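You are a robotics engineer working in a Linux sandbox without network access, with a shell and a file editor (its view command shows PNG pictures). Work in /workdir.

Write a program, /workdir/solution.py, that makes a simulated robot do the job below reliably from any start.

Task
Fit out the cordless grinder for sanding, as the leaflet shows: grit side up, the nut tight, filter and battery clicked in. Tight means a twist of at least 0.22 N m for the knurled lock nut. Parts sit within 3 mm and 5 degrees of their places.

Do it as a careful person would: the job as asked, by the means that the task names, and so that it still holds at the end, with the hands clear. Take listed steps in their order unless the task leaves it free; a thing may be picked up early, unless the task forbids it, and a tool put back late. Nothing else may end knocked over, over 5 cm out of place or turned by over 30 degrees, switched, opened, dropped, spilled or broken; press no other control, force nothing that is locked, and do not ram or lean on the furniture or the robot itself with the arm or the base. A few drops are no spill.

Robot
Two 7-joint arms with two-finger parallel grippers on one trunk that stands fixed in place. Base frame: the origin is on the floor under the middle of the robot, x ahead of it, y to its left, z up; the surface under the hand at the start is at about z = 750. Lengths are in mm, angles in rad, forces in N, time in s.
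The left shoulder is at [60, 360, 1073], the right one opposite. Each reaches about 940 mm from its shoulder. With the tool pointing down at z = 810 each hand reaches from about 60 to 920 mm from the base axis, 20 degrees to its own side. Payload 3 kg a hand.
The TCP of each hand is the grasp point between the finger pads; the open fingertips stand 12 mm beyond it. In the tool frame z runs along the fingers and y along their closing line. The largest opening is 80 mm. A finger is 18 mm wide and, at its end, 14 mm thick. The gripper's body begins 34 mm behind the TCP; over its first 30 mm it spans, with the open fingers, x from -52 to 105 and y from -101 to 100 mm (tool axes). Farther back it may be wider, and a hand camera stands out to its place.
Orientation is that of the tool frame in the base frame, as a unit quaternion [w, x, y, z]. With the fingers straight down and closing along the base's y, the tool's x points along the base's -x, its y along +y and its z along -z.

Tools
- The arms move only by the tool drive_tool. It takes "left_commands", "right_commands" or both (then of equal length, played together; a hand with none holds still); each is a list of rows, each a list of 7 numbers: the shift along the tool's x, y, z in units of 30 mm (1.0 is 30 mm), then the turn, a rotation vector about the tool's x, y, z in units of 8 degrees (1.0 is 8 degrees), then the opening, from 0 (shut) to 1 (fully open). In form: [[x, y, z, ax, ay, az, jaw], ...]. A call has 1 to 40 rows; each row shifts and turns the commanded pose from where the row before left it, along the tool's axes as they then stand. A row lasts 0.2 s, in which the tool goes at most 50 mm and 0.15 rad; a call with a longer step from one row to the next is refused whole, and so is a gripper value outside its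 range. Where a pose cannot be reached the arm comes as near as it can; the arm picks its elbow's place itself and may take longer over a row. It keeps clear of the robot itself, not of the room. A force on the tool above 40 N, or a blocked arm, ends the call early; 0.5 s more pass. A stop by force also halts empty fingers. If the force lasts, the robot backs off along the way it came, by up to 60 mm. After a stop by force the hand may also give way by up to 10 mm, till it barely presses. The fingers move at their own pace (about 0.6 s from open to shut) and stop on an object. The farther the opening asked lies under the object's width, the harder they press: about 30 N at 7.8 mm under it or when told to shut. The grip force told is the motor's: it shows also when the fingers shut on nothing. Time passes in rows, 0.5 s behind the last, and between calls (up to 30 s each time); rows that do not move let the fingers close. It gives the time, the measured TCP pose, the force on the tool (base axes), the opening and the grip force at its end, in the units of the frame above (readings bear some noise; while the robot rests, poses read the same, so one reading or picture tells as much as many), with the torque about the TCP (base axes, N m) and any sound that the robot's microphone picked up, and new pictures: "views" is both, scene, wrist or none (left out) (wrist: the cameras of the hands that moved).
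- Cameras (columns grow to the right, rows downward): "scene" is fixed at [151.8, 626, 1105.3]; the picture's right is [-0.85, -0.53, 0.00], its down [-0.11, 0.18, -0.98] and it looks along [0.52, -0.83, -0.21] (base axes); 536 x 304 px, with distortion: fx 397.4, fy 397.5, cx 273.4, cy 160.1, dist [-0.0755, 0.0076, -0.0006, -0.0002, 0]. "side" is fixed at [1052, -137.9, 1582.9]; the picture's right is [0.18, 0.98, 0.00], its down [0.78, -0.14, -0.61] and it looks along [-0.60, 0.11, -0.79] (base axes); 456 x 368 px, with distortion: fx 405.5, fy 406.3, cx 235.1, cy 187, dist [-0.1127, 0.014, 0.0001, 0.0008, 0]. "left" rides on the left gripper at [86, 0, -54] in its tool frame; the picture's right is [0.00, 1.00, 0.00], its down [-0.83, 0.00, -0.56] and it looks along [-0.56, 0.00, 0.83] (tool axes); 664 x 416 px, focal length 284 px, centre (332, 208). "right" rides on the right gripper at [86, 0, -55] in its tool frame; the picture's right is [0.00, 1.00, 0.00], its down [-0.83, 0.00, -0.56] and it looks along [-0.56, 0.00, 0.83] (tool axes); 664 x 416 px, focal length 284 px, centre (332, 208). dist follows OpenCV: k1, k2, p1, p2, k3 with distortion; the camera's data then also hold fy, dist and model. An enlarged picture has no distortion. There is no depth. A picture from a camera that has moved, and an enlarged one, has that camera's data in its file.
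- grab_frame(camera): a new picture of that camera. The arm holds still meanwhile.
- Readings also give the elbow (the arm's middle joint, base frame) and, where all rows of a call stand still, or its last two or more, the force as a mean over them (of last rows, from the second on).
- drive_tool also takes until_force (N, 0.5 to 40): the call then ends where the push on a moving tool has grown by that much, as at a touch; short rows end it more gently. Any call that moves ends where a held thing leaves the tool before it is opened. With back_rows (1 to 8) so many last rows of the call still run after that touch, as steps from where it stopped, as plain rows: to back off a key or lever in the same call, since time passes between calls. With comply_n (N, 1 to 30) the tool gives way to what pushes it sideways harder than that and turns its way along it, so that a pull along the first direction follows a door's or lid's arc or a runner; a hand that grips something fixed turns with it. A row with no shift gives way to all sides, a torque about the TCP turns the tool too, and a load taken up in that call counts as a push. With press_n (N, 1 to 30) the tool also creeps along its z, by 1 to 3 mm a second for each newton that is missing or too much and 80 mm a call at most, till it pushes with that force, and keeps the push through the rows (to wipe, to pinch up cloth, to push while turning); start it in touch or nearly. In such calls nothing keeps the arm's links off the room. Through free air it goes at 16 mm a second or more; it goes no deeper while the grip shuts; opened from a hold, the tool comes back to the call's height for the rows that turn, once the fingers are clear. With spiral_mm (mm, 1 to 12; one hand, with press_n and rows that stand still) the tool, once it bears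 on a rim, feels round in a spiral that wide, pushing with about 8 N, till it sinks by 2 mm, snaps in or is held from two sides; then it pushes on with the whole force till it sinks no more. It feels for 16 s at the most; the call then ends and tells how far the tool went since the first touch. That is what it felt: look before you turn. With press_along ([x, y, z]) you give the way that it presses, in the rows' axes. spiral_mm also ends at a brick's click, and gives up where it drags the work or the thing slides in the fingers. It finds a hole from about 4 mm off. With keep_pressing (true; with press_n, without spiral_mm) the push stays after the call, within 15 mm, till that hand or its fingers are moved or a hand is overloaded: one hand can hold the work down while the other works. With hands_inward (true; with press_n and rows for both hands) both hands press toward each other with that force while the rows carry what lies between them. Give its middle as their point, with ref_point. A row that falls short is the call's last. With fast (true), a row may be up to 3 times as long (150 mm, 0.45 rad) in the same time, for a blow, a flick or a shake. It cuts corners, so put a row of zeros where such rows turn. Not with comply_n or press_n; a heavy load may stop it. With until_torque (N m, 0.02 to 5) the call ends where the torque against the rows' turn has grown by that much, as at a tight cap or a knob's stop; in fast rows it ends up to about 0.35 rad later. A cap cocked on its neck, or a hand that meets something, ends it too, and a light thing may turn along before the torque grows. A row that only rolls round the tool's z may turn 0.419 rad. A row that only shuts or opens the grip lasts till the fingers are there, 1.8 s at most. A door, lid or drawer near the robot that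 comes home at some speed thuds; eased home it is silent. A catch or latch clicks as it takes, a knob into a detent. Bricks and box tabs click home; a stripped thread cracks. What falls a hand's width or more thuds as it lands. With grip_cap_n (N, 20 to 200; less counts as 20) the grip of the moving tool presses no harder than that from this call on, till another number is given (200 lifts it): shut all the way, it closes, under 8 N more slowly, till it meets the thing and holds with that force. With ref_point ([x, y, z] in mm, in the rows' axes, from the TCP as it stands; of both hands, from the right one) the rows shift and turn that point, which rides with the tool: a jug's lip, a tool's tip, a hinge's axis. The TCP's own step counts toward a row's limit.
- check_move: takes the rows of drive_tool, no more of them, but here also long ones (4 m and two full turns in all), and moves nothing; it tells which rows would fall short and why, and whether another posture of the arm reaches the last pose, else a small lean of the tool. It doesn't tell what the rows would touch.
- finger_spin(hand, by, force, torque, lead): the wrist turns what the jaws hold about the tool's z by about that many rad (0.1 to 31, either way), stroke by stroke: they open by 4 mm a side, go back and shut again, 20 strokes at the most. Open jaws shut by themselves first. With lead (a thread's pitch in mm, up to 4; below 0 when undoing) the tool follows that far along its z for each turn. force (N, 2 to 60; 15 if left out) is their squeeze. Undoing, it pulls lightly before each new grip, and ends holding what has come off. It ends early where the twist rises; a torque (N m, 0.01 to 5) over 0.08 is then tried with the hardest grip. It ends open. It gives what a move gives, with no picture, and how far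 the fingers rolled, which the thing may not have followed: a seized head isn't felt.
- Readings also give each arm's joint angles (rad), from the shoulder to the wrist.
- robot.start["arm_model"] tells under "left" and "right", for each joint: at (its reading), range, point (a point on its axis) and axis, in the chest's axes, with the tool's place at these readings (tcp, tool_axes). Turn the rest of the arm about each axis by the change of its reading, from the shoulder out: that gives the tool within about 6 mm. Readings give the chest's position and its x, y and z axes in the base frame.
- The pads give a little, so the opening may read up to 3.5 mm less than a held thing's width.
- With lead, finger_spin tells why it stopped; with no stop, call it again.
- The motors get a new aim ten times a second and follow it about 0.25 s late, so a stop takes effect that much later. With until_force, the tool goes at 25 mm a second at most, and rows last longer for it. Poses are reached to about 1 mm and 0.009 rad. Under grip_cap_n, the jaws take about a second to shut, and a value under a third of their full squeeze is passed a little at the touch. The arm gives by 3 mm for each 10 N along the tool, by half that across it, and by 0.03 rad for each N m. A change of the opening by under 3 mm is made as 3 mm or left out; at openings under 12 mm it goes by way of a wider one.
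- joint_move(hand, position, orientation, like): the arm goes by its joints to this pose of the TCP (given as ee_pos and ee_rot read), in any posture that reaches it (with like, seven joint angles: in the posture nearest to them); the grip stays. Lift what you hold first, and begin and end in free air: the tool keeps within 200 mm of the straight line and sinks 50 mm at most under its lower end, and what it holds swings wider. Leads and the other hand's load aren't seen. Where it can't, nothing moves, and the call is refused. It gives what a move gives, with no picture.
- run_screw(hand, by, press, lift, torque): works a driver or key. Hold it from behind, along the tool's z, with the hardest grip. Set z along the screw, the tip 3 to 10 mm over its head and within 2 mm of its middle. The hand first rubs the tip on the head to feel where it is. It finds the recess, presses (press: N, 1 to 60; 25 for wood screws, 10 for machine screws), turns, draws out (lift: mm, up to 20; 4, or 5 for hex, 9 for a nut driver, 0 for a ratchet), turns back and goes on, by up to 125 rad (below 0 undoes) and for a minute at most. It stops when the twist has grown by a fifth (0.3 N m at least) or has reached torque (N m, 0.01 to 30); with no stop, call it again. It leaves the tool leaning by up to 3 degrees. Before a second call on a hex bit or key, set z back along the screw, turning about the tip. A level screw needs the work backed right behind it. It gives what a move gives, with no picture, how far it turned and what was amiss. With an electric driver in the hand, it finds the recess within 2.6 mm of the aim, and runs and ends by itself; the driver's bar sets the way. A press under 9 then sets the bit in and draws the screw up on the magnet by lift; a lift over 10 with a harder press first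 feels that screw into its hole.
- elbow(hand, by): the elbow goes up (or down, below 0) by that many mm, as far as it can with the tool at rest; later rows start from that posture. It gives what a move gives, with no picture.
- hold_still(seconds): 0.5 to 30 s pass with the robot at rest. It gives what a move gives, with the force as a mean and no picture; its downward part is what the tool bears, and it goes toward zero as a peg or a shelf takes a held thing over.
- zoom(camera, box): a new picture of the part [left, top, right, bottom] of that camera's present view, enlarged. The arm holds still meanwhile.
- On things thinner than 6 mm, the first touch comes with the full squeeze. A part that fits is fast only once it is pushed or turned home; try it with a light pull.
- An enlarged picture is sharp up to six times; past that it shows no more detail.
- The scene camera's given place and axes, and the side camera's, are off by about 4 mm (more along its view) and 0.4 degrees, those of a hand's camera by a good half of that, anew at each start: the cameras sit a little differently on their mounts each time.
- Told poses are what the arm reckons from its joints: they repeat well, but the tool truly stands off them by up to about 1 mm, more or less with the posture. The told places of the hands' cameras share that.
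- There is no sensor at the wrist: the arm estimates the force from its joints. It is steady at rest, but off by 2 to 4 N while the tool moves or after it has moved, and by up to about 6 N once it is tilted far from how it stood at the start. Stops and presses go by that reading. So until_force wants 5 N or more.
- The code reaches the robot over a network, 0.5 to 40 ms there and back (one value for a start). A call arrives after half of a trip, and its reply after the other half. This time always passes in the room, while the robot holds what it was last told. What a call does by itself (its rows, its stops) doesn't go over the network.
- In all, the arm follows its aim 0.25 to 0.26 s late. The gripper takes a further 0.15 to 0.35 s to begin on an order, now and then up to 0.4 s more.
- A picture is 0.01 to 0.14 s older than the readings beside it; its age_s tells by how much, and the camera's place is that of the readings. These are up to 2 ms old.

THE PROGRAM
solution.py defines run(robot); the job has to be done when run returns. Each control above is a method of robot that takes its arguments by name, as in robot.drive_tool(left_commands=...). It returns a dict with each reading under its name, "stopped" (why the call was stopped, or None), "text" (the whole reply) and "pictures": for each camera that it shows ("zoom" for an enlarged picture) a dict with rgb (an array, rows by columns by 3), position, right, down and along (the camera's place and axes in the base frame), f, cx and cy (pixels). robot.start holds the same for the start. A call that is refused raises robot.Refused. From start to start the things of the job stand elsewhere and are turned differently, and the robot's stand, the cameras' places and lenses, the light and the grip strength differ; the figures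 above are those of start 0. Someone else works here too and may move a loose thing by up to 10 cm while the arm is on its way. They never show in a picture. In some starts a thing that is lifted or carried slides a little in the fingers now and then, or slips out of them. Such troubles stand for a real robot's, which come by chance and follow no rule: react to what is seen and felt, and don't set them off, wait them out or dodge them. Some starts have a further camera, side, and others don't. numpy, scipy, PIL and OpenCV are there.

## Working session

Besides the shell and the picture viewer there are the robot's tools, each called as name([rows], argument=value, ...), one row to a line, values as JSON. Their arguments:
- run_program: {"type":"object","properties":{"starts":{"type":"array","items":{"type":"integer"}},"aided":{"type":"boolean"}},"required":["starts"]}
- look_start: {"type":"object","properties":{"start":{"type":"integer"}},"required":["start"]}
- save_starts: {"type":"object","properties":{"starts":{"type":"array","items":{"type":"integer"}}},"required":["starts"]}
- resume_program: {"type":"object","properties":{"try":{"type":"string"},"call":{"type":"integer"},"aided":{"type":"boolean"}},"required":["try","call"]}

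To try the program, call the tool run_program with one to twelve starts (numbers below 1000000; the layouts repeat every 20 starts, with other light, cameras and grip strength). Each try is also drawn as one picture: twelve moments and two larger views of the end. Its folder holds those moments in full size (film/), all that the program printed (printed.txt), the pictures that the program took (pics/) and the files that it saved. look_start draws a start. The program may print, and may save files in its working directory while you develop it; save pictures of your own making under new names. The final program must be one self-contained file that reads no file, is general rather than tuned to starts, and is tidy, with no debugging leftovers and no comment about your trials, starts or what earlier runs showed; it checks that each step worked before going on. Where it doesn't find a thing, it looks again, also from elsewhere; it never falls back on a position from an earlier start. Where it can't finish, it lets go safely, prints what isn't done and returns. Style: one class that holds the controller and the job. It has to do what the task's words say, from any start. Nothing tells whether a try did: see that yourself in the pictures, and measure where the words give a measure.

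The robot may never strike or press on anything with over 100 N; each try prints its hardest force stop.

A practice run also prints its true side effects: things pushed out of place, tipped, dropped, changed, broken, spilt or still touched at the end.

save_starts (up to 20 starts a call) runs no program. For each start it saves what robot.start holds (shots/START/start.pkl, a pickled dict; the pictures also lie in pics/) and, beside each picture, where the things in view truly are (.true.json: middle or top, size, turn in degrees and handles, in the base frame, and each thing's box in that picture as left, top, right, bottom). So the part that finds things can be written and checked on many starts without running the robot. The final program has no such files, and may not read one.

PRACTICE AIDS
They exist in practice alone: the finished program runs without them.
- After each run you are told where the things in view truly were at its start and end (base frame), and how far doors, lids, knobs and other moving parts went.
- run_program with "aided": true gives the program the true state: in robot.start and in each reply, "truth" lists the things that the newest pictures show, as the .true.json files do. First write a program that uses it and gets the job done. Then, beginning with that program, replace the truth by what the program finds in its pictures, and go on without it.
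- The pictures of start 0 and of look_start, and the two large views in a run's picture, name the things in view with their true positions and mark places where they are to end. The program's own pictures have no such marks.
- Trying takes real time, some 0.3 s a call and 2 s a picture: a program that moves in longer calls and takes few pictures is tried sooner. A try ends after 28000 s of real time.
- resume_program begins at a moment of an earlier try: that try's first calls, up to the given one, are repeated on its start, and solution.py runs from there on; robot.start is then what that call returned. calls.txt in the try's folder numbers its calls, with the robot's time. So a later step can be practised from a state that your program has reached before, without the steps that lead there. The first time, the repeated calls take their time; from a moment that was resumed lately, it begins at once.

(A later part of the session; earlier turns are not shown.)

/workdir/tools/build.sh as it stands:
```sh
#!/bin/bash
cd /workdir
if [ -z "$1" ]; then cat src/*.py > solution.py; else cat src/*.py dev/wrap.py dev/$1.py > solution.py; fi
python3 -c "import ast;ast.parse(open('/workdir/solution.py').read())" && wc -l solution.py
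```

```bash
cd /workdir && tools/build.sh m_survey && cat dev/base.py | head -80 && cat tools/truth.py tools/mont.py && python3 tools/truth.py 0 | head -40
```

```text
832 solution.py
import numpy as np, cv2, pickle, json
from scipy.spatial.transform import Rotation as Rot
np.set_printoptions(precision=2, suppress=True, linewidth=160)
DOWN = np.array([[-1.,0,0],[0,1,0],[0,0,-1]])
def rz(d): return Rot.from_euler('z',d,degrees=True).as_matrix()
def ry(d): return Rot.from_euler('y',d,degrees=True).as_matrix()
def rx(d): return Rot.from_euler('x',d,degrees=True).as_matrix()
def q2R(q): return Rot.from_quat([q[1],q[2],q[3],q[0]]).as_matrix()
def R2q(R):
    q=Rot.from_matrix(R).as_quat(); return [q[3],q[0],q[1],q[2]]
class B:
    def __init__(s,robot):
        s.r=robot; s.last=robot.start
        s.jaw={h:min(1,robot.start[h+'_opening']/80) for h in('left','right')}
        s.n=0
    def call(s,name,**k):
        r=getattr(s.r,name)(**k)
        if 'left_ee_pos' in r: s.last=r
        if r.get('stopped'): print('STOP',name,r['stopped'])
        return r
    def pose(s,h): return np.array(s.last[h+'_ee_pos'],float), q2R(s.last[h+'_ee_rot'])
    def rows(s,h,p,R,jaw=None,step=45,astep=0.14,frm=None):
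        p0,R0=frm or s.pose(h)
        if R is None: R=R0
        if jaw is not None: s.jaw[h]=jaw/80
        p=np.array(p,float)
        rv=Rot.from_matrix(R0.T@R).as_rotvec()
        n=max(1,int(np.ceil(max(np.linalg.norm(p-p0)/step,np.linalg.norm(rv)/astep))))
        out=[]
        for i in range(n):
            Ri=R0@Rot.from_rotvec(rv*i/n).as_matrix()
            out.append([*map(float,Ri.T@(p-p0)/n/30),*map(float,np.degrees(rv/n)/8),float(s.jaw[h])])
        return out
    def move(s,h,p,R=None,jaw=None,step=45,astep=0.14,**k):
        rows=s.rows(h,p,R,jaw,step,astep)
        for i in range(0,len(rows),40):
            r=s.call('drive_tool',**{h+'_commands':rows[i:i+40]},**k)
            if r['stopped']: break
        return r
    def grip(s,h,mm,n=1,**k):
        s.jaw[h]=mm/80
        return s.call('drive_tool',**{h+'_commands':[[0]*6+[mm/80]]*n},**k)
    def snap(s,cam,name,box=None):
        r=s.call('grab_frame',camera=cam) if box is None else s.call('zoom',camera=cam,box=[int(b) for b in box])
        p=r['pictures'][cam if box is None else 'zoom']
        cv2.imwrite(name+'.png',p['rgb'][:,:,::-1])
        d=dict(p); d['truth']=r.get('truth'); d['read']={k:v for k,v in s.last.items() if k not in('pictures','truth')}
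        pickle.dump(d,open(name+'.pkl','wb'))
        return p
    def st(s,h,tag=''):
        l=s.last; print(tag,'t',l['clock'],h,l[h+'_ee_pos'],'F',l[h+'_force'],'T',l[h+'_torque'],'o',l[h+'_opening'],'g',l[h+'_grasp_force'],l.get('sound',''),l['stopped'] or '')
    def look(s,h,target,dist,R):
        along=R@np.array([-.562,0,.827]); cam=np.array(target)-along*dist
        return s.move(h,cam-R@np.array([86,0,-55.]),R)
    def proj(s,p,X):
        d=np.array(X,float)-p['position']; z=d@p['along']
        return np.stack([p['cx']+p['f']*(d@p['right'])/z,p['cy']+p['f']*(d@p['down'])/z],-1),z
    def zoom_at(s,h,X,size,name):
        p,R=s.pose(h)
        c=dict(position=p+R@np.array([86,0,-55.]),right=R[:,1],down=R@np.array([-.827,0,-.562]),along=R@np.array([-.562,0,.827]),f=284,cx=332,cy=208)
        uv,z=s.proj(c,X); hh=max(size*284/z/2,35); w=hh*664/416
        u=np.clip(uv[0],w,664-w); v=np.clip(uv[1],hh,416-hh)
        return s.snap(h,name,[u-w,v-hh,u+w,v+hh])
    def tr(s,r,name):
        T=r.get('truth') or []
        if isinstance(T,dict): T=T.get('things',[])
        for t in T:
            if t['name']==name: return t
    def shot(s,h,name,what,box=[172,216,492,416]):
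        r=s.call('zoom',camera=h,box=box); cv2.imwrite(name+'.png',r['pictures']['zoom']['rgb'][:,:,::-1])
        t=s.tr(r,what); s.st(h,name); print('      ',t and (t['centre'],t['yaw'],t['tilt'],t['foot_top_z']))
K=np.array([0,0,1.])
def pinch(c,e,th,g,sgn,zc=3.4):
    t=np.radians(th); u=np.cos(t)*e-np.sin(t)*K; n=np.sin(t)*e+np.cos(t)*K
    return c-zc*u+g/2*n, np.stack([np.cross(sgn*n,u),sgn*n,u],1)
import json,glob,sys,pickle
def truth(s):
    T={}
    for f in glob.glob(f'/workdir/shots/{s}/pics/*.true.json'):
        for t in json.load(open(f))['things']:
            T[t['name']]=t
    return T
if __name__=='__main__':
  for s in map(int,sys.argv[1:]):
    T=truth(s)
    st=pickle.load(open(f'/workdir/shots/{s}/start.pkl','rb'))
    print('==',s,st['left_ee_pos'],st['right_ee_pos'],st['chest position'],list(st['pictures']))
    for n in ['grinder kit board','cordless grinder','grinder leaflet','disc guard','brass inner flange','rubber backing pad','red fibre disc','knurled lock nut','orange dust filter','battery pack']:
        t=T.pop(n,None)
        if t: print('  ',n[:18].ljust(18),[int(x) for x in t['centre']],t['size'] if s==0 else '',int(t['yaw']),t['tilt'],[int(x) for x in t['foot_top_z']])
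        else: print('  ',n,None)
    print('   others',[(n,[int(x) for x in t['centre']]) for n,t in T.items()] if s<3 else list(T))
import sys,cv2,numpy as np
# mont.py out cols scale flip files...
out,cols,sc,flip=sys.argv[1],int(sys.argv[2]),float(sys.argv[3]),int(sys.argv[4])
ims=[]
for f in sys.argv[5:]:
    i=cv2.imread(f)
    if flip: i=i[::-1,::-1].copy()
    i=cv2.resize(i,None,fx=sc,fy=sc,interpolation=cv2.INTER_CUBIC if sc>1 else cv2.INTER_AREA)
    cv2.putText(i,f[-36:-4],(3,12),0,0.42,(0,255,255),1); ims.append(i)
H=max(i.shape[0] for i in ims);W=max(i.shape[1] for i in ims)
rows=-(-len(ims)//cols);M=np.zeros((rows*H,cols*W,3),np.uint8)
for k,i in enumerate(ims): M[k//cols*H:k//cols*H+i.shape[0],k%cols*W:k%cols*W+i.shape[1]]=i
cv2.imwrite(out,M)
== 0 [636.2, 217.3, 1043.2] [483.0, -239.6, 1073.8] [-0.1, 0.1, 1073.1] ['scene', 'right', 'left', 'side']
   grinder kit board  [720, -85, 785] [600.0, 490.0, 70.0] -90 0 [750, 820]
   cordless grinder   [604, -71, 833] [282.0, 62.0, 109.0] -90 0 [778, 887]
   grinder leaflet    [866, -85, 901] [420.0, 193.0, 265.0] -90 0 [768, 1033]
   disc guard         [710, 147, 785] [81.0, 116.0, 34.0] -90 0 [768, 802]
   brass inner flange [466, -22, 764] [30.0, 30.0, 9.0] 73 56 [745, 783]
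   rubber backing pad [715, 0, 803] [100.0, 100.0, 14.0] -90 0 [796, 810]
   red fibre disc     [715, -135, 805] [100.0, 100.0, 2.0] -90 0 [804, 805]
   knurled lock nut   [642, -319, 774] [36.0, 36.0, 12.0] 103 0 [768, 780]
   orange dust filter [710, -285, 793] [44.0, 64.0, 49.0] -90 0 [768, 817]
   battery pack       [576, 182, 792] [48.0, 56.0, 76.0] 100 90 [768, 816]
   others [('used sanding disc', [535, 405, 851]), ('grinder pad', [535, 405, 844]), ('flat file', [605, 325, 752]), ('angle grinder', [656, 405, 786]), ('laminate chip', [390, -365, 751]), ('cut-off glue bottle', [575, 555, 885])]
```

View /workdir/start0/pics/000_side.png

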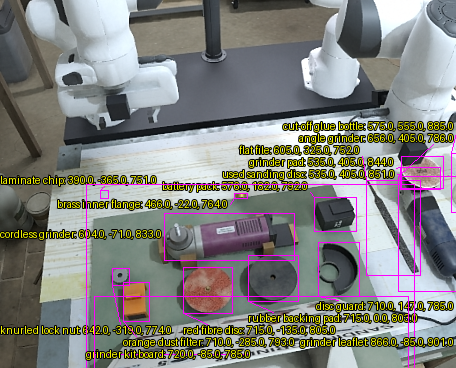

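run_program(starts=[0,1,2,3,4,5,6,7,8,9], aided=true)

```text
start 0: the program ran to its end; ended at 33 s after 25 calls; force stops 0; side effects: none; picture: runs/008_start0/film.png
truly, at the start (base frame, mm): disc guard middle [710.0, 147.0, 785.0], turned -90.0 degrees; brass inner flange middle [466.0, -22.0, 764.0], turned 73.0 degrees; rubber backing pad middle [715.0, 0.0, 803.0], turned -90.0 degrees; red fibre disc middle [715.0, -135.0, 805.0], turned -90.0 degrees; knurled lock nut middle [642.0, -319.0, 774.0], turned 103.0 degrees; orange dust filter middle [710.0, -285.0, 793.0], turned -90.0 degrees; battery pack middle [576.0, 182.0, 792.0], turned 100.0 degrees; used sanding disc middle [535.0, 405.0, 851.0], turned -90.0 degrees; grinder pad middle [535.0, 405.0, 844.0], turned to 0.0 degrees (shut 0.0, open 360.0); flat file middle [605.0, 325.0, 752.0], turned 3.0 degrees; angle grinder middle [656.0, 405.0, 786.0], turned 180.0 degrees; cordless grinder middle [604.0, -71.0, 833.0], turned -90.0 degrees; laminate chip middle [390.0, -365.0, 751.0], turned -30.0 degrees; cut-off glue bottle middle [575.0, 555.0, 885.0], turned -90.0 degrees; grinder kit board middle [720.0, -85.0, 785.0], turned -90.0 degrees; grinder leaflet middle [866.0, -85.0, 901.0], turned -90.0 degrees
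truly, at the end (base frame, mm): disc guard middle [710.0, 147.0, 785.0], turned -90.0 degrees; brass inner flange middle [466.0, -22.0, 764.0], turned 73.0 degrees; rubber backing pad middle [715.0, 0.0, 803.0], turned -90.0 degrees; red fibre disc middle [715.0, -135.0, 805.0], turned -90.0 degrees; knurled lock nut middle [642.0, -319.0, 774.0], turned 103.0 degrees; orange dust filter middle [710.0, -285.0, 793.0], turned -90.0 degrees; battery pack middle [576.0, 182.0, 792.0], turned 100.0 degrees; cordless grinder middle [604.0, -71.0, 833.0], turned -90.0 degrees; laminate chip middle [390.0, -365.0, 751.0], turned -30.0 degrees; used sanding disc middle [535.0, 405.0, 851.0], turned -90.0 degrees; laminate chip middle [720.0, -400.0, 751.0], turned 50.0 degrees; grinder pad middle [535.0, 405.0, 844.0], turned to 0.0 degrees (shut 0.0, open 360.0); grinder kit board middle [720.0, -85.0, 785.0], turned -90.0 degrees; cut-off glue bottle middle [575.0, 555.0, 885.0], turned -90.0 degrees; grinder leaflet middle [866.0, -85.0, 901.0], turned -90.0 degrees; angle grinder middle [656.0, 405.0, 786.0], turned 180.0 degrees
truly, parts that move: grinder pad turns from 0 (shut) to 360 (open) degrees: 0 at the start, 0 to 0 on the way, 0 at the end
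[6] kit [ 604.3  -180.46  768.72] [0.02 0.   0.01]
[11] left [0.182, 0.309, 0.103, 1.78, 0.061, 1.374, 0.264] 1.5845582039051567 0.25978751791275334
[12] battery 16.8s battery merit 0.83 at [575.14 181.08 792.95] yaw 102.0 tilt 87.5 | err [-0.86 -0.92  0.95] true yaw 100.0 tilt 90
[13] guard 14.1s guard merit 0.65 at [709.78 144.56 784.71] yaw -89.0 tilt 2.5 | err [-0.22 -2.44 -0.29] true yaw -90.0 tilt 0
[16] left [0.464, 0.456, 0.26, 1.59, 0.098, 1.367, 0.681] 1.5830923838211395 0.6488787315869058
[17] flange 5.0s flange merit 0.95 at [465.07 -22.8  766.22] yaw -93.5 tilt 57.4 | err [-0.93 -0.8   2.22] true yaw 73.0 tilt 56
[22] right [0.093, 0.141, 0.07, 2.014, 0.04, 1.312, 0.143] 1.5225124072346858 0.1451782971625354
[23] filter 16.7s filter merit 0.97 at [ 710.82 -284.79  792.75] yaw 90.2 tilt 0.1 | err [ 0.82  0.21 -0.25] true yaw -90.0 tilt 0
[24] lock nut 7.1s None
[25] flange 4.7s flange merit 0.97 at [466.57 -22.77 765.39] yaw -93.8 tilt 56.6 | err [ 0.57 -0.77  1.39] true yaw 73.0 tilt 56

start 1: the program ran to its end; ended at 34 s after 25 calls; force stops 0; side effects: none; picture: runs/008_start1/film.png
truly, at the start (base frame, mm): disc guard middle [688.0, 264.0, 770.0], turned 152.0 degrees; brass inner flange middle [449.0, -310.0, 754.0], turned 130.0 degrees; rubber backing pad middle [715.0, 0.0, 803.0], turned -90.0 degrees; red fibre disc middle [715.0, -135.0, 805.0], turned -90.0 degrees; knurled lock nut middle [692.0, -223.0, 774.0], turned 76.0 degrees; orange dust filter middle [710.0, -285.0, 793.0], turned -90.0 degrees; battery pack middle [572.0, 237.0, 787.0], turned 90.0 degrees; glue spreader middle [575.0, 555.0, 1021.0], turned -65.0 degrees; cordless grinder middle [604.0, -71.0, 833.0], turned -90.0 degrees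; used sanding disc middle [535.0, 405.0, 851.0], turned -90.0 degrees; grinder pad middle [535.0, 405.0, 844.0], turned to 0.0 degrees (shut 0.0, open 360.0); grinder kit board middle [720.0, -85.0, 785.0], turned -90.0 degrees; cut-off glue bottle middle [575.0, 555.0, 885.0], turned -90.0 degrees; angle grinder middle [656.0, 405.0, 786.0], turned 180.0 degrees; flat file middle [605.0, 325.0, 752.0], turned 3.0 degrees; grinder switch middle [633.0, 439.0, 780.0], slid to 0.0 (shut 0.0, open 11.0)
truly, at the end (base frame, mm): disc guard middle [688.0, 264.0, 770.0], turned 152.0 degrees; brass inner flange middle [449.0, -310.0, 754.0], turned 130.0 degrees; rubber backing pad middle [715.0, 0.0, 803.0], turned -90.0 degrees; red fibre disc middle [715.0, -135.0, 805.0], turned -90.0 degrees; knurled lock nut middle [692.0, -223.0, 774.0], turned 76.0 degrees; orange dust filter middle [710.0, -285.0, 793.0], turned -90.0 degrees; battery pack middle [572.0, 237.0, 787.0], turned 90.0 degrees; cordless grinder middle [604.0, -71.0, 833.0], turned -90.0 degrees; glue spreader middle [575.0, 555.0, 1021.0], turned -65.0 degrees; laminate chip middle [390.0, -365.0, 751.0], turned -30.0 degrees; used sanding disc middle [535.0, 405.0, 851.0], turned -90.0 degrees; laminate chip middle [720.0, -400.0, 751.0], turned 50.0 degrees; grinder pad middle [535.0, 405.0, 844.0], turned to 0.0 degrees (shut 0.0, open 360.0); grinder kit board middle [720.0, -85.0, 785.0], turned -90.0 degrees; cut-off glue bottle middle [575.0, 555.0, 885.0], turned -90.0 degrees; grinder leaflet middle [866.0, -85.0, 901.0], turned -90.0 degrees
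truly, parts that move: grinder pad turns from 0 (shut) to 360 (open) degrees: 0 at the start, 0 to 0 on the way, 0 at the end; grinder switch slides from 0 (shut) to 11 (open) mm: 0 at the start, 0 to 0 on the way, 0 at the end
[6] kit [ 604.43 -180.99  767.69] [-0.03  0.   -0.07]
[11] left [0.115, 0.312, 0.178, 1.785, 0.042, 1.367, 0.283] 1.579804049276419 0.26236759086685035
[12] battery 30.4s battery merit 0.82 at [572.19 236.51 784.96] yaw 89.3 tilt 104.5 | err [ 0.19 -0.49 -2.04] true yaw 90.0 tilt 105
[13] guard 15.8s guard merit 0.71 at [688.83 265.1  765.69] yaw 150.0 tilt 15.0 | err [ 0.83  1.1  -4.31] true yaw 152.0 tilt 14
[16] left [0.408, 0.466, 0.325, 1.588, 0.073, 1.363, 0.7] 1.5832095682451035 0.6506617975704823
[17] flange 2.0s flange merit 0.97 at [ 448.09 -310.94  754.31] yaw -90.1 tilt 1.3 | err [-0.91 -0.94  0.31] true yaw 130.0 tilt 0
[22] right [0.18, 0.136, -0.026, 2.021, 0.054, 1.309, 0.133] 1.5184285393461916 0.14489619000986734
[23] filter 7.0s filter merit 0.92 at [ 709.5  -285.46  791.56] yaw 90.2 tilt 0.3 | err [-0.5  -0.46 -1.44] true yaw -90.0 tilt 0
[24] lock nut 3.0s lock nut merit 0.49 at [ 460.28 -390.04  768.2 ] yaw -90.3 tilt 66.2 | err [-231.72 -167.04   -5.8 ] true yaw 76.0 tilt 0
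[25] flange 1.9s flange merit 0.96 at [ 448.43 -310.64  754.34] yaw -91.9 tilt 1.1 | err [-0.57 -0.64  0.34] true yaw 130.0 tilt 0

start 2: the program ran to its end; ended at 32 s after 23 calls; force stops 0; side effects: none; picture: runs/008_start2/film.png
truly, at the start (base frame, mm): disc guard middle [710.0, 297.0, 785.0], turned -90.0 degrees; brass inner flange middle [521.0, -192.0, 772.0], turned 108.0 degrees; rubber backing pad middle [715.0, 150.0, 803.0], turned -90.0 degrees; red fibre disc middle [715.0, 15.0, 805.0], turned -90.0 degrees; knurled lock nut middle [630.0, -136.0, 774.0], turned 57.0 degrees; orange dust filter middle [710.0, -135.0, 793.0], turned -90.0 degrees; battery pack middle [647.0, 402.0, 784.0], turned 90.0 degrees; used sanding disc middle [535.0, 555.0, 851.0], turned -90.0 degrees; grinder pad middle [535.0, 555.0, 844.0], turned to 0.0 degrees (shut 0.0, open 360.0); flat file middle [605.0, 475.0, 752.0], turned 3.0 degrees; glue spreader middle [575.0, 705.0, 1021.0], turned -65.0 degrees; cordless grinder middle [604.0, 79.0, 833.0], turned -90.0 degrees; angle grinder middle [656.0, 555.0, 786.0], turned -180.0 degrees
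truly, at the end (base frame, mm): disc guard middle [710.0, 297.0, 785.0], turned -90.0 degrees; brass inner flange middle [521.0, -192.0, 772.0], turned 108.0 degrees; rubber backing pad middle [715.0, 150.0, 803.0], turned -90.0 degrees; red fibre disc middle [715.0, 15.0, 805.0], turned -90.0 degrees; knurled lock nut middle [630.0, -136.0, 774.0], turned 57.0 degrees; orange dust filter middle [710.0, -135.0, 793.0], turned -90.0 degrees; battery pack middle [647.0, 402.0, 784.0], turned 90.0 degrees; cordless grinder middle [604.0, 79.0, 833.0], turned -90.0 degrees; laminate chip middle [390.0, -215.0, 751.0], turned -30.0 degrees; laminate chip middle [720.0, -250.0, 751.0], turned 50.0 degrees; grinder kit board middle [720.0, 65.0, 785.0], turned -90.0 degrees; grinder leaflet middle [866.0, 65.0, 901.0], turned -90.0 degrees
truly, parts that move: grinder pad turns from 0 (shut) to 360 (open) degrees: 0 at the start, 0 to 0 on the way, 0 at the end
[6] kit [605.52 -28.86 766.16] [ 0.07 -0.    0.16]
[11] left [-0.009, 0.243, 0.049, 1.878, 0.0, 1.356, 0.037] 1.5672128356719204 0.031099899059323154
[12] battery 30.7s battery merit 0.90 at [647.85 403.82 780.97] yaw 88.7 tilt 82.9 | err [ 0.85  1.82 -3.03] true yaw 90.0 tilt 83
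[13] guard 4.7s guard merit 0.74 at [713.12 296.52 779.89] yaw -91.5 tilt 1.3 | err [ 3.12 -0.48 -5.11] true yaw -90.0 tilt 0
[16] left [0.241, 0.202, 0.244, 1.948, 0.11, 1.295, 0.44] 1.5100842775643655 0.4312159715871461
[17] flange 2.1s flange merit 0.97 at [ 521.41 -191.92  770.63] yaw -89.9 tilt 1.5 | err [ 0.41  0.08 -1.37] true yaw 108.0 tilt 0
[20] left [0.508, 0.731, 0.298, 1.164, 0.026, 1.511, 0.761] 1.7260451662288063 0.7089767330960856
[21] filter 5.1s filter merit 0.96 at [ 710.53 -133.92  791.61] yaw -89.6 tilt 0.5 | err [ 0.53  1.08 -1.39] true yaw -90.0 tilt 0
[22] lock nut 2.5s None
[23] flange 1.4s flange merit 0.94 at [ 520.86 -191.6   770.61] yaw -87.3 tilt 0.7 | err [-0.14  0.4  -1.39] true yaw 108.0 tilt 0

start 3: the program ran to its end; ended at 33 s after 25 calls; force stops 0; side effects: none; picture: runs/008_start3/film.png
truly, at the start (base frame, mm): disc guard middle [726.0, 375.0, 785.0], turned -165.0 degrees; brass inner flange middle [555.0, 207.0, 772.0], turned 3.0 degrees; rubber backing pad middle [765.0, 200.0, 803.0], turned -90.0 degrees; red fibre disc middle [765.0, 65.0, 805.0], turned -90.0 degrees; knurled lock nut middle [688.0, -88.0, 774.0], turned -112.0 degrees; orange dust filter middle [760.0, -85.0, 792.0], turned -90.0 degrees; battery pack middle [615.0, 347.0, 806.0], turned -90.0 degrees; used sanding disc middle [585.0, 605.0, 851.0], turned -90.0 degrees; glue spreader middle [625.0, 755.0, 1021.0], turned -65.0 degrees; grinder pad middle [585.0, 605.0, 844.0], turned to 0.0 degrees (shut 0.0, open 360.0); cordless grinder middle [654.0, 129.0, 833.0], turned -90.0 degrees; laminate chip middle [440.0, -165.0, 751.0], turned -30.0 degrees; cut-off glue bottle middle [625.0, 755.0, 885.0], turned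 -90.0 degrees; angle grinder middle [706.0, 605.0, 786.0], turned 180.0 degrees; flat file middle [655.0, 525.0, 752.0], turned 3.0 degrees; grinder kit board middle [770.0, 115.0, 785.0], turned -90.0 degrees
truly, at the end (base frame, mm): disc guard middle [726.0, 375.0, 785.0], turned -165.0 degrees; brass inner flange middle [555.0, 207.0, 772.0], turned 3.0 degrees; rubber backing pad middle [765.0, 200.0, 803.0], turned -90.0 degrees; red fibre disc middle [765.0, 65.0, 805.0], turned -90.0 degrees; knurled lock nut middle [688.0, -88.0, 774.0], turned -112.0 degrees; orange dust filter middle [760.0, -85.0, 792.0], turned -90.0 degrees; battery pack middle [615.0, 347.0, 806.0], turned -90.0 degrees; cordless grinder middle [654.0, 129.0, 833.0], turned -90.0 degrees; laminate chip middle [440.0, -165.0, 751.0], turned -30.0 degrees; laminate chip middle [770.0, -200.0, 751.0], turned 50.0 degrees; grinder kit board middle [770.0, 115.0, 785.0], turned -90.0 degrees; grinder leaflet middle [916.0, 115.0, 901.0], turned -90.0 degrees; used sanding disc middle [585.0, 605.0, 851.0], turned -90.0 degrees; grinder pad middle [585.0, 605.0, 844.0], turned to 0.0 degrees (shut 0.0, open 360.0)
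truly, parts that move: grinder pad turns from 0 (shut) to 360 (open) degrees: 0 at the start, 0 to 0 on the way, 0 at the end
[6] kit [656.08  20.31 768.13] [ 0.02 -0.02  0.03]
[11] left [-0.145, 0.4, 0.112, 1.642, -0.051, 1.438, -0.014] 1.646442498493036 -0.042779223421358155
[12] battery 30.9s battery merit 0.96 at [614.97 347.22 806.12] yaw -90.0 tilt 0.2 | err [-0.03  0.22  0.12] true yaw -90.0 tilt 0
[13] guard 7.8s guard merit 0.67 at [723.42 372.52 785.71] yaw -167.6 tilt 7.5 | err [-2.58 -2.48  0.71] true yaw -165.0 tilt 0
[16] left [0.113, 0.286, 0.278, 1.834, 0.049, 1.342, 0.379] 1.5578692350161272 0.3462927503893613
[17] flange 2.9s flange merit 0.93 at [555.03 207.18 772.56] yaw -87.8 tilt 0.9 | err [0.03 0.18 0.56] true yaw 3.0 tilt 0
[22] right [0.415, 0.478, 0.033, 1.525, 0.122, 1.442, 0.415] 1.6486460930398443 0.43250340179522573
[23] filter 4.8s filter merit 0.98 at [761.52 -85.6  793.01] yaw 90.1 tilt 0.3 | err [ 1.52 -0.6   1.01] true yaw -90.0 tilt 0
[24] lock nut 2.3s lock nut merit 0.81 at [689.11 -88.67 774.61] yaw -90.0 tilt 1.4 | err [ 1.11 -0.67  0.61] true yaw -112.0 tilt 0
[25] flange 1.5s flange merit 0.98 at [555.88 205.99 773.04] yaw -90.0 tilt 1.4 | err [ 0.88 -1.01  1.04] true yaw 3.0 tilt 0

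start 4: the program ran to its end; ended at 34 s after 25 calls; force stops 0; side effects: none; picture: runs/008_start4/film.png
truly, at the start (base frame, mm): disc guard middle [710.0, 147.0, 785.0], turned -90.0 degrees; brass inner flange middle [539.0, -24.0, 772.0], turned 80.0 degrees; rubber backing pad middle [715.0, 0.0, 803.0], turned -90.0 degrees; red fibre disc middle [715.0, -135.0, 805.0], turned -90.0 degrees; knurled lock nut middle [676.0, -211.0, 774.0], turned 2.0 degrees; orange dust filter middle [710.0, -285.0, 793.0], turned -90.0 degrees; battery pack middle [595.0, 251.0, 774.0], turned 80.0 degrees; used sanding disc middle [535.0, 405.0, 851.0], turned -90.0 degrees; grinder pad middle [535.0, 405.0, 844.0], turned to 0.0 degrees (shut 0.0, open 360.0); flat file middle [605.0, 325.0, 752.0], turned 3.0 degrees; cordless grinder middle [604.0, -71.0, 833.0], turned -90.0 degrees; angle grinder middle [656.0, 405.0, 786.0], turned 180.0 degrees; glue spreader middle [575.0, 555.0, 1021.0], turned -65.0 degrees; cut-off glue bottle middle [575.0, 555.0, 885.0], turned -90.0 degrees; grinder kit board middle [720.0, -85.0, 785.0], turned -90.0 degrees; grinder leaflet middle [866.0, -85.0, 901.0], turned -90.0 degrees
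truly, at the end (base frame, mm): disc guard middle [710.0, 147.0, 785.0], turned -90.0 degrees; brass inner flange middle [539.0, -24.0, 772.0], turned 80.0 degrees; rubber backing pad middle [715.0, 0.0, 803.0], turned -90.0 degrees; red fibre disc middle [715.0, -135.0, 805.0], turned -90.0 degrees; knurled lock nut middle [676.0, -211.0, 774.0], turned 2.0 degrees; orange dust filter middle [710.0, -285.0, 793.0], turned -90.0 degrees; battery pack middle [595.0, 251.0, 774.0], turned 80.0 degrees; cordless grinder middle [604.0, -71.0, 833.0], turned -90.0 degrees; glue spreader middle [575.0, 555.0, 1021.0], turned -65.0 degrees; laminate chip middle [390.0, -365.0, 751.0], turned -30.0 degrees; used sanding disc middle [535.0, 405.0, 851.0], turned -90.0 degrees; laminate chip middle [720.0, -400.0, 751.0], turned 50.0 degrees; grinder pad middle [535.0, 405.0, 844.0], turned to 0.0 degrees (shut 0.0, open 360.0); grinder kit board middle [720.0, -85.0, 785.0], turned -90.0 degrees; cut-off glue bottle middle [575.0, 555.0, 885.0], turned -90.0 degrees; grinder leaflet middle [866.0, -85.0, 901.0], turned -90.0 degrees
truly, parts that move: grinder pad turns from 0 (shut) to 360 (open) degrees: 0 at the start, 0 to 0 on the way, 0 at the end
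[6] kit [ 603.66 -180.23  768.8 ] [0.03 0.01 0.06]
[11] left [0.199, 0.305, 0.087, 1.782, 0.065, 1.379, 0.262] 1.5889394743923224 0.2619695575080909
[12] battery 30.6s battery merit 0.92 at [594.13 250.63 773.4 ] yaw -49.9 tilt 90.1 | err [-0.87 -0.37 -0.6 ] true yaw 80.0 tilt 90
[13] guard 17.0s guard merit 0.65 at [709.24 145.91 785.23] yaw -90.1 tilt 3.3 | err [-0.76 -1.09  0.23] true yaw -90.0 tilt 0
[16] left [0.473, 0.449, 0.246, 1.593, 0.108, 1.363, 0.674] 1.5783642071738884 0.6472300875594387
[17] flange 1.8s flange merit 0.93 at [538.17 -24.64 773.29] yaw -92.3 tilt 0.7 | err [-0.83 -0.64  1.29] true yaw 80.0 tilt 0
[22] right [0.148, 0.136, 0.007, 2.016, 0.052, 1.314, 0.134] 1.5222351609503801 0.1420512888999208
[23] filter 6.9s filter merit 0.96 at [ 709.14 -284.79  792.24] yaw -89.8 tilt 0.2 | err [-0.86  0.21 -0.76] true yaw -90.0 tilt 0
[24] lock nut 3.4s None
[25] flange 2.1s flange merit 0.97 at [537.33 -24.37 773.47] yaw -89.6 tilt 1.2 | err [-1.67 -0.37  1.47] true yaw 80.0 tilt 0

start 5: the program ran to its end; ended at 34 s after 25 calls; force stops 0; side effects: none; picture: runs/008_start5/film.png
truly, at the start (base frame, mm): disc guard middle [686.0, 362.0, 768.0], turned 64.0 degrees; brass inner flange middle [499.0, -138.0, 754.0], turned 157.0 degrees; rubber backing pad middle [765.0, 100.0, 803.0], turned -90.0 degrees; red fibre disc middle [765.0, -35.0, 805.0], turned -90.0 degrees; knurled lock nut middle [682.0, -175.0, 774.0], turned -51.0 degrees; orange dust filter middle [760.0, -185.0, 793.0], turned -90.0 degrees; battery pack middle [615.0, 247.0, 806.0], turned -90.0 degrees; used sanding disc middle [585.0, 505.0, 851.0], turned -90.0 degrees; grinder pad middle [585.0, 505.0, 844.0], turned to 0.0 degrees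 (shut 0.0, open 360.0); glue spreader middle [625.0, 655.0, 1021.0], turned -65.0 degrees; cordless grinder middle [654.0, 29.0, 833.0], turned -90.0 degrees; flat file middle [655.0, 425.0, 752.0], turned 3.0 degrees; angle grinder middle [706.0, 505.0, 786.0], turned 180.0 degrees; cut-off glue bottle middle [625.0, 655.0, 885.0], turned -90.0 degrees; grinder switch middle [683.0, 539.0, 780.0], slid to 0.0 (shut 0.0, open 11.0); grinder kit board middle [770.0, 15.0, 785.0], turned -90.0 degrees
truly, at the end (base frame, mm): disc guard middle [686.0, 362.0, 768.0], turned 64.0 degrees; brass inner flange middle [499.0, -138.0, 754.0], turned 157.0 degrees; rubber backing pad middle [765.0, 100.0, 803.0], turned -90.0 degrees; red fibre disc middle [765.0, -35.0, 805.0], turned -90.0 degrees; knurled lock nut middle [682.0, -175.0, 774.0], turned -51.0 degrees; orange dust filter middle [760.0, -185.0, 793.0], turned -90.0 degrees; battery pack middle [615.0, 247.0, 806.0], turned -90.0 degrees; cordless grinder middle [654.0, 29.0, 833.0], turned -90.0 degrees; laminate chip middle [440.0, -265.0, 751.0], turned -30.0 degrees; laminate chip middle [770.0, -300.0, 751.0], turned 50.0 degrees; grinder kit board middle [770.0, 15.0, 785.0], turned -90.0 degrees; used sanding disc middle [585.0, 505.0, 851.0], turned -90.0 degrees; glue spreader middle [625.0, 655.0, 1021.0], turned -65.0 degrees; grinder pad middle [585.0, 505.0, 844.0], turned to 0.0 degrees (shut 0.0, open 360.0); grinder leaflet middle [916.0, 15.0, 901.0], turned -90.0 degrees; cut-off glue bottle middle [625.0, 655.0, 885.0], turned -90.0 degrees
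truly, parts that move: grinder pad turns from 0 (shut) to 360 (open) degrees: 0 at the start, 0 to 0 on the way, 0 at the end; grinder switch slides from 0 (shut) to 11 (open) mm: 0 at the start, 0 to 0 on the way, 0 at the end
[6] kit [656.4  -78.   766.42] [ 0.05 -0.01  0.32]
[11] left [0.072, 0.405, 0.037, 1.637, 0.023, 1.433, 0.106] 1.643638347204181 0.10448425779933083
[12] battery 38.1s battery merit 0.59 at [660.05 360.59 787.07] yaw 1.7 tilt 177.5 | err [ 45.05 113.59 -18.93] true yaw -90.0 tilt 0
[13] guard 11.5s None
[16] left [0.34, 0.403, 0.197, 1.662, 0.084, 1.37, 0.503] 1.5840993351119537 0.48432329044398903
[17] flange 2.4s flange merit 0.97 at [ 499.62 -137.08  752.94] yaw -89.7 tilt 1.4 | err [ 0.62  0.92 -1.06] true yaw 157.0 tilt 180
[22] right [0.274, 0.37, 0.03, 1.696, 0.089, 1.396, 0.281] 1.6050519387864923 0.29030271471543717
[23] filter 6.8s filter merit 0.98 at [ 760.3  -183.74  791.23] yaw -89.7 tilt 0.0 | err [ 0.3   1.26 -1.77] true yaw -90.0 tilt 0
[24] lock nut 2.8s lock nut merit 0.81 at [ 681.98 -174.08  772.41] yaw -90.2 tilt 1.1 | err [-0.02  0.92 -1.59] true yaw -51.0 tilt 0
[25] flange 1.6s flange merit 0.86 at [ 497.67 -137.19  752.94] yaw -88.9 tilt 3.6 | err [-1.33  0.81 -1.06] true yaw 157.0 tilt 180

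start 6: the program ran to its end; ended at 35 s after 25 calls; force stops 0; side effects: none; picture: runs/008_start6/film.png
truly, at the start (base frame, mm): disc guard middle [692.0, 247.0, 771.0], turned -5.0 degrees; brass inner flange middle [537.0, 38.0, 772.0], turned -94.0 degrees; rubber backing pad middle [715.0, 0.0, 803.0], turned -90.0 degrees; red fibre disc middle [715.0, -135.0, 805.0], turned -90.0 degrees; knurled lock nut middle [676.0, -225.0, 774.0], turned 58.0 degrees; orange dust filter middle [710.0, -285.0, 793.0], turned -90.0 degrees; battery pack middle [600.0, 277.0, 778.0], turned 93.0 degrees; glue spreader middle [575.0, 555.0, 1021.0], turned -65.0 degrees; used sanding disc middle [535.0, 405.0, 851.0], turned -90.0 degrees; grinder pad middle [535.0, 405.0, 844.0], turned to 0.0 degrees (shut 0.0, open 360.0); angle grinder middle [656.0, 405.0, 786.0], turned 180.0 degrees; cut-off glue bottle middle [575.0, 555.0, 885.0], turned -90.0 degrees; grinder switch middle [633.0, 439.0, 780.0], slid to 0.0 (shut 0.0, open 11.0); flat file middle [605.0, 325.0, 752.0], turned 3.0 degrees; cordless grinder middle [604.0, -71.0, 833.0], turned -90.0 degrees; laminate chip middle [475.0, 485.0, 751.0], turned -65.0 degrees
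truly, at the end (base frame, mm): disc guard middle [692.0, 247.0, 771.0], turned -5.0 degrees; brass inner flange middle [537.0, 38.0, 772.0], turned -94.0 degrees; rubber backing pad middle [715.0, 0.0, 803.0], turned -90.0 degrees; red fibre disc middle [715.0, -135.0, 805.0], turned -90.0 degrees; knurled lock nut middle [676.0, -225.0, 774.0], turned 58.0 degrees; orange dust filter middle [710.0, -285.0, 793.0], turned -90.0 degrees; battery pack middle [600.0, 277.0, 778.0], turned 93.0 degrees; cordless grinder middle [604.0, -71.0, 833.0], turned -90.0 degrees; glue spreader middle [575.0, 555.0, 1021.0], turned -65.0 degrees; laminate chip middle [390.0, -365.0, 751.0], turned -30.0 degrees; laminate chip middle [720.0, -400.0, 751.0], turned 50.0 degrees; used sanding disc middle [535.0, 405.0, 851.0], turned -90.0 degrees; grinder pad middle [535.0, 405.0, 844.0], turned to 0.0 degrees (shut 0.0, open 360.0); grinder kit board middle [720.0, -85.0, 785.0], turned -90.0 degrees; cut-off glue bottle middle [575.0, 555.0, 885.0], turned -90.0 degrees; grinder leaflet middle [866.0, -85.0, 901.0], turned -90.0 degrees
truly, parts that move: grinder pad turns from 0 (shut) to 360 (open) degrees: 0 at the start, 0 to 0 on the way, 0 at the end; grinder switch slides from 0 (shut) to 11 (open) mm: 0 at the start, 0 to 0 on the way, 0 at the end
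[6] kit [ 604.91 -178.62  766.55] [ 0.04 -0.01 -0.06]
[11] left [0.168, 0.316, 0.119, 1.778, 0.052, 1.375, 0.262] 1.5880088712280334 0.2520393862556513
[12] battery 20.8s battery merit 0.85 at [599.76 278.6  778.16] yaw 92.7 tilt 89.4 | err [-0.24  1.6   0.16] true yaw 93.0 tilt 90
[13] guard 13.1s guard merit 0.73 at [694.77 248.33 766.23] yaw -4.8 tilt 13.5 | err [ 2.77  1.33 -4.77] true yaw -5.0 tilt 14
[16] left [0.449, 0.456, 0.272, 1.595, 0.098, 1.356, 0.681] 1.5732577738892917 0.6473356739584489
[17] flange 2.8s flange merit 0.95 at [537.86  39.4  771.13] yaw -88.8 tilt 0.3 | err [ 0.86  1.4  -0.87] true yaw -94.0 tilt 0
[22] right [0.127, 0.14, 0.035, 2.016, 0.049, 1.307, 0.14] 1.5191568274238771 0.14519319626126154
[23] filter 15.2s filter merit 0.98 at [ 709.54 -284.64  791.3 ] yaw -89.6 tilt 0.3 | err [-0.46  0.36 -1.7 ] true yaw -90.0 tilt 0
[24] lock nut 7.2s None
[25] flange 2.8s flange merit 0.96 at [535.06  39.58 771.6 ] yaw -93.1 tilt 0.6 | err [-1.94  1.58 -0.4 ] true yaw -94.0 tilt 0

start 7: the program ran to its end; ended at 35 s after 25 calls; force stops 0; side effects: none; picture: runs/008_start7/film.png
truly, at the start (base frame, mm): disc guard middle [710.0, 147.0, 785.0], turned -90.0 degrees; brass inner flange middle [443.0, -348.0, 754.0], turned 110.0 degrees; rubber backing pad middle [715.0, 0.0, 803.0], turned -90.0 degrees; red fibre disc middle [715.0, -135.0, 805.0], turned -90.0 degrees; knurled lock nut middle [718.0, -228.0, 774.0], turned -110.0 degrees; orange dust filter middle [710.0, -285.0, 792.0], turned -90.0 degrees; battery pack middle [594.0, 197.0, 792.0], turned 107.0 degrees; cordless grinder middle [604.0, -71.0, 833.0], turned -90.0 degrees; used sanding disc middle [535.0, 405.0, 851.0], turned -90.0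 degrees; grinder pad middle [535.0, 405.0, 844.0], turned to 0.0 degrees (shut 0.0, open 360.0); grinder leaflet middle [866.0, -85.0, 901.0], turned -90.0 degrees; grinder kit board middle [720.0, -85.0, 785.0], turned -90.0 degrees; laminate chip middle [720.0, -400.0, 751.0], turned 50.0 degrees; glue spreader middle [575.0, 555.0, 1021.0], turned -65.0 degrees; flat file middle [605.0, 325.0, 752.0], turned 3.0 degrees; angle grinder middle [656.0, 405.0, 786.0], turned 180.0 degrees
truly, at the end (base frame, mm): disc guard middle [710.0, 147.0, 785.0], turned -90.0 degrees; brass inner flange middle [443.0, -348.0, 754.0], turned 110.0 degrees; rubber backing pad middle [715.0, 0.0, 803.0], turned -90.0 degrees; red fibre disc middle [715.0, -135.0, 805.0], turned -90.0 degrees; knurled lock nut middle [718.0, -228.0, 774.0], turned -110.0 degrees; orange dust filter middle [710.0, -285.0, 792.0], turned -90.0 degrees; battery pack middle [594.0, 197.0, 792.0], turned 107.0 degrees; cordless grinder middle [604.0, -71.0, 833.0], turned -90.0 degrees; glue spreader middle [575.0, 555.0, 1021.0], turned -65.0 degrees; laminate chip middle [390.0, -365.0, 751.0], turned -30.0 degrees; laminate chip middle [720.0, -400.0, 751.0], turned 50.0 degrees; used sanding disc middle [535.0, 405.0, 851.0], turned -90.0 degrees; grinder kit board middle [720.0, -85.0, 785.0], turned -90.0 degrees; cut-off glue bottle middle [575.0, 555.0, 885.0], turned -90.0 degrees; grinder leaflet middle [866.0, -85.0, 901.0], turned -90.0 degrees; angle grinder middle [656.0, 405.0, 786.0], turned 180.0 degrees
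truly, parts that move: grinder pad turns from 0 (shut) to 360 (open) degrees: 0 at the start, 0 to 0 on the way, 0 at the end
[6] kit [ 605.93 -179.63  768.08] [0.   0.   0.18]
[11] left [0.202, 0.307, 0.079, 1.782, 0.072, 1.372, 0.253] 1.5838924674925132 0.2543633950806969
[12] battery 38.6s battery merit 0.85 at [593.64 197.77 792.57] yaw -170.1 tilt 90.5 | err [-0.36  0.77  0.57] true yaw 107.0 tilt 90
[13] guard 12.3s None
[16] left [0.478, 0.457, 0.237, 1.587, 0.113, 1.365, 0.663] 1.5830872814710772 0.6406551312776502
[17] flange 1.7s flange merit 0.98 at [ 443.35 -348.09  754.62] yaw -89.8 tilt 1.3 | err [ 0.35 -0.09  0.62] true yaw 110.0 tilt 0
[22] right [0.122, 0.15, 0.038, 2.004, 0.044, 1.319, 0.148] 1.5306671183933747 0.15232689523647797
[23] filter 6.1s filter merit 0.94 at [ 710.87 -284.78  792.56] yaw 90.1 tilt 0.3 | err [0.87 0.22 0.56] true yaw -90.0 tilt 0
[24] lock nut 3.0s None
[25] flange 2.0s flange merit 0.97 at [ 443.56 -347.8   754.53] yaw -88.9 tilt 0.8 | err [0.56 0.2  0.53] true yaw 110.0 tilt 0

start 8: the program ran to its end; ended at 36 s after 24 calls; force stops 0; side effects: none; picture: runs/008_start8/film.png
truly, at the start (base frame, mm): disc guard middle [710.0, 297.0, 785.0], turned -90.0 degrees; brass inner flange middle [441.0, 147.0, 754.0], turned -27.0 degrees; rubber backing pad middle [715.0, 150.0, 803.0], turned -90.0 degrees; red fibre disc middle [715.0, 15.0, 805.0], turned -90.0 degrees; knurled lock nut middle [571.0, -99.0, 774.0], turned -23.0 degrees; orange dust filter middle [710.0, -135.0, 793.0], turned -90.0 degrees; battery pack middle [652.0, 405.0, 783.0], turned 60.0 degrees; used sanding disc middle [535.0, 555.0, 851.0], turned -90.0 degrees; grinder pad middle [535.0, 555.0, 844.0],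 turned to 0.0 degrees (shut 0.0, open 360.0); glue spreader middle [575.0, 705.0, 1021.0], turned -65.0 degrees; cut-off glue bottle middle [575.0, 705.0, 885.0], turned -90.0 degrees; angle grinder middle [656.0, 555.0, 786.0], turned -180.0 degrees; flat file middle [605.0, 475.0, 752.0], turned 3.0 degrees; grinder switch middle [633.0, 589.0, 780.0], slid to 0.0 (shut 0.0, open 11.0); laminate chip middle [475.0, 635.0, 751.0], turned -65.0 degrees
truly, at the end (base frame, mm): disc guard middle [710.0, 297.0, 785.0], turned -90.0 degrees; brass inner flange middle [441.0, 147.0, 754.0], turned -27.0 degrees; rubber backing pad middle [715.0, 150.0, 803.0], turned -90.0 degrees; red fibre disc middle [715.0, 15.0, 805.0], turned -90.0 degrees; knurled lock nut middle [571.0, -99.0, 774.0], turned -23.0 degrees; orange dust filter middle [710.0, -135.0, 793.0], turned -90.0 degrees; battery pack middle [652.0, 405.0, 783.0], turned 60.0 degrees; cordless grinder middle [604.0, 79.0, 833.0], turned -90.0 degrees; laminate chip middle [390.0, -215.0, 751.0], turned -30.0 degrees; laminate chip middle [720.0, -250.0, 751.0], turned 50.0 degrees; grinder kit board middle [720.0, 65.0, 785.0], turned -90.0 degrees; grinder leaflet middle [866.0, 65.0, 901.0], turned -90.0 degrees
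truly, parts that move: grinder pad turns from 0 (shut) to 360 (open) degrees: 0 at the start, 0 to 0 on the way, 0 at the end; grinder switch slides from 0 (shut) to 11 (open) mm: 0 at the start, 0 to 0 on the way, 0 at the end
[6] kit [604.94 -31.15 767.76] [-0.04  0.02  0.01]
[11] left [-0.063, 0.239, 0.11, 1.876, -0.014, 1.356, 0.052] 1.5664378125741811 0.037774992846347236
[12] battery 21.2s battery merit 0.71 at [598.79 194.29 795.44] yaw 179.9 tilt 92.6 | err [ -53.21 -210.71   12.44] true yaw 60.0 tilt 90
[13] guard 14.4s None
[17] left [0.195, 0.202, 0.305, 1.95, 0.099, 1.286, 0.461] 1.5020223356530107 0.44544425071150984
[18] flange 4.2s flange merit 0.96 at [439.91 146.39 754.51] yaw -90.0 tilt 1.3 | err [-1.09 -0.61  0.51] true yaw -27.0 tilt 0
[21] left [0.48, 0.737, 0.347, 1.159, 0.0, 1.522, 0.771] 1.7408642541362287 0.7063995338608987
[22] filter 15.4s filter merit 0.96 at [ 709.26 -135.58  791.93] yaw -89.8 tilt 0.2 | err [-0.74 -0.58 -1.07] true yaw -90.0 tilt 0
[23] lock nut 8.1s lock nut merit 0.76 at [569.89 -99.53 773.95] yaw -90.2 tilt 0.5 | err [-1.11 -0.53 -0.05] true yaw -23.0 tilt 0
[24] flange 2.7s flange merit 0.98 at [440.08 146.35 754.24] yaw -90.6 tilt 1.6 | err [-0.92 -0.65  0.24] true yaw -27.0 tilt 0

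start 9: the program ran to its end; ended at 32 s after 25 calls; force stops 0; side effects: none; picture: runs/008_start9/film.png
truly, at the start (base frame, mm): disc guard middle [663.0, 296.0, 785.0], turned -180.0 degrees; brass inner flange middle [443.0, -10.0, 754.0], turned 172.0 degrees; rubber backing pad middle [715.0, 100.0, 803.0], turned -90.0 degrees; red fibre disc middle [715.0, -35.0, 805.0], turned -90.0 degrees; knurled lock nut middle [636.0, -158.0, 774.0], turned 147.0 degrees; orange dust filter middle [710.0, -185.0, 792.0], turned -90.0 degrees; battery pack middle [565.0, 269.0, 792.0], turned -141.0 degrees; used sanding disc middle [535.0, 505.0, 851.0], turned -90.0 degrees; grinder pad middle [535.0, 505.0, 844.0], turned to 0.0 degrees (shut 0.0, open 360.0); cordless grinder middle [604.0, 29.0, 833.0], turned -90.0 degrees; glue spreader middle [575.0, 655.0, 1021.0], turned -65.0 degrees; laminate chip middle [390.0, -265.0, 751.0], turned -30.0 degrees; flat file middle [605.0, 425.0, 752.0], turned 3.0 degrees; angle grinder middle [656.0, 505.0, 786.0], turned 180.0 degrees
truly, at the end (base frame, mm): disc guard middle [663.0, 296.0, 785.0], turned -180.0 degrees; brass inner flange middle [443.0, -10.0, 754.0], turned 172.0 degrees; rubber backing pad middle [715.0, 100.0, 803.0], turned -90.0 degrees; red fibre disc middle [715.0, -35.0, 805.0], turned -90.0 degrees; knurled lock nut middle [636.0, -158.0, 774.0], turned 147.0 degrees; orange dust filter middle [710.0, -185.0, 792.0], turned -90.0 degrees; battery pack middle [565.0, 269.0, 792.0], turned -141.0 degrees; cordless grinder middle [604.0, 29.0, 833.0], turned -90.0 degrees; laminate chip middle [390.0, -265.0, 751.0], turned -30.0 degrees; laminate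 chip middle [720.0, -300.0, 751.0], turned 50.0 degrees; grinder kit board middle [720.0, 15.0, 785.0], turned -90.0 degrees; glue spreader middle [575.0, 655.0, 1021.0], turned -65.0 degrees; used sanding disc middle [535.0, 505.0, 851.0], turned -90.0 degrees; grinder pad middle [535.0, 505.0, 844.0], turned to 0.0 degrees (shut 0.0, open 360.0); grinder leaflet middle [866.0, 15.0, 901.0], turned -90.0 degrees; cut-off glue bottle middle [575.0, 655.0, 885.0], turned -90.0 degrees
truly, parts that move: grinder pad turns from 0 (shut) to 360 (open) degrees: 0 at the start, 0 to 0 on the way, 0 at the end
[6] kit [605.18 -80.45 766.73] [0.01 0.02 0.17]
[11] left [0.024, 0.255, 0.098, 1.861, 0.023, 1.361, 0.117] 1.5722382313458605 0.10667402334092417
[12] battery 17.7s battery merit 0.92 at [562.48 268.9  791.55] yaw -127.6 tilt 88.4 | err [-2.52 -0.1  -0.45] true yaw -141.0 tilt 90
[13] guard 12.8s guard merit 0.65 at [660.5  294.05 782.02] yaw 176.3 tilt 12.0 | err [-2.5  -1.95 -2.98] true yaw -180.0 tilt 0
[16] left [0.291, 0.279, 0.284, 1.854, 0.101, 1.297, 0.541] 1.513179787077838 0.5177710113806769
[17] flange 4.8s flange merit 0.94 at [440.76 -10.23 753.3 ] yaw -90.6 tilt 3.2 | err [-2.24 -0.23 -0.7 ] true yaw 172.0 tilt 0
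[22] right [0.225, 0.218, 0.105, 1.916, 0.089, 1.321, 0.298] 1.5324663811540549 0.3024858057043108
[23] filter 14.8s filter merit 0.92 at [ 710.49 -185.38  791.62] yaw 90.2 tilt 0.3 | err [ 0.49 -0.38 -0.38] true yaw -90.0 tilt 0
[24] lock nut 5.9s None
[25] flange 3.6s flange merit 0.98 at [442.99  -9.87 753.64] yaw -91.1 tilt 1.4 | err [-0.01  0.13 -0.36] true yaw 172.0 tilt 0
```

```bash
cd /workdir && ls runs/008_start0 runs/008_start0/pics && cat runs/008_start0/calls.txt | cut -c1-120 && cat runs/008_start0/pics/$(ls runs/008_start0/pics | grep json | tail -1) | head -c 900
```

```text
runs/008_start0:
calls.txt
film
film.png
pics
printed.txt
solution.py

runs/008_start0/pics:
000_left.json
000_left.png
000_right.json
000_right.png
000_scene.json
000_scene.png
000_side.json
000_side.png
002_left.json
002_left.png
003_left.json
003_left.png
005_right.json
005_right.png
006_right.json
006_right.png
012_left.json
012_left.png
013_zoom.json
013_zoom.png
015_zoom.json
015_zoom.png
019_left.json
019_left.png
020_zoom.json
020_zoom.png
026_right.json
026_right.png
027_zoom.json
027_zoom.png
028_zoom.json
028_zoom.png
029_zoom.json
029_zoom.png
1 1.4 s drive_tool
2 1.4 s grab_frame
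3 1.7 s grab_frame
4 2.8 s drive_tool
5 2.8 s grab_frame
6 3.0 s grab_frame
7 5.3 s check_move
8 7.0 s drive_tool
9 7.1 s check_move
10 8.3 s drive_tool
11 8.3 s grab_frame
12 14.9 s zoom
13 18.9 s zoom
14 19.8 s check_move
15 21.8 s drive_tool
16 21.8 s grab_frame
17 22.5 s zoom
18 22.9 s check_move
19 25.9 s drive_tool
20 26.0 s check_move
21 27.9 s drive_tool
22 28.0 s grab_frame
23 30.8 s zoom
24 32.6 s zoom
25 33.3 s zoom
{"position": [498.0, -271.8, 1086.2], "right": [-0.0026, 1.0, -0.0009], "down": [0.9638, 0.0027, 0.2664], "along": [0.2664, -0.0002, -0.9638], "f": 1418.6, "cx": -838.7, "cy": 739.7, "age_s": 0.032}
```

```bash
cd /workdir && df -h . | tail -1 && python3 tools/mont.py /tmp/m.png 3 0.9 1 $(for s in 0 1 4 6 7 9; do ls runs/008_start$s/pics/*right.png | tail -1; done) $(for s in 5 7 8; do ls runs/008_start$s/pics/01[0-3]*left.png | tail -1; done)
```

```text
/dev/vda        252G  1.9G   80G   3% /
```

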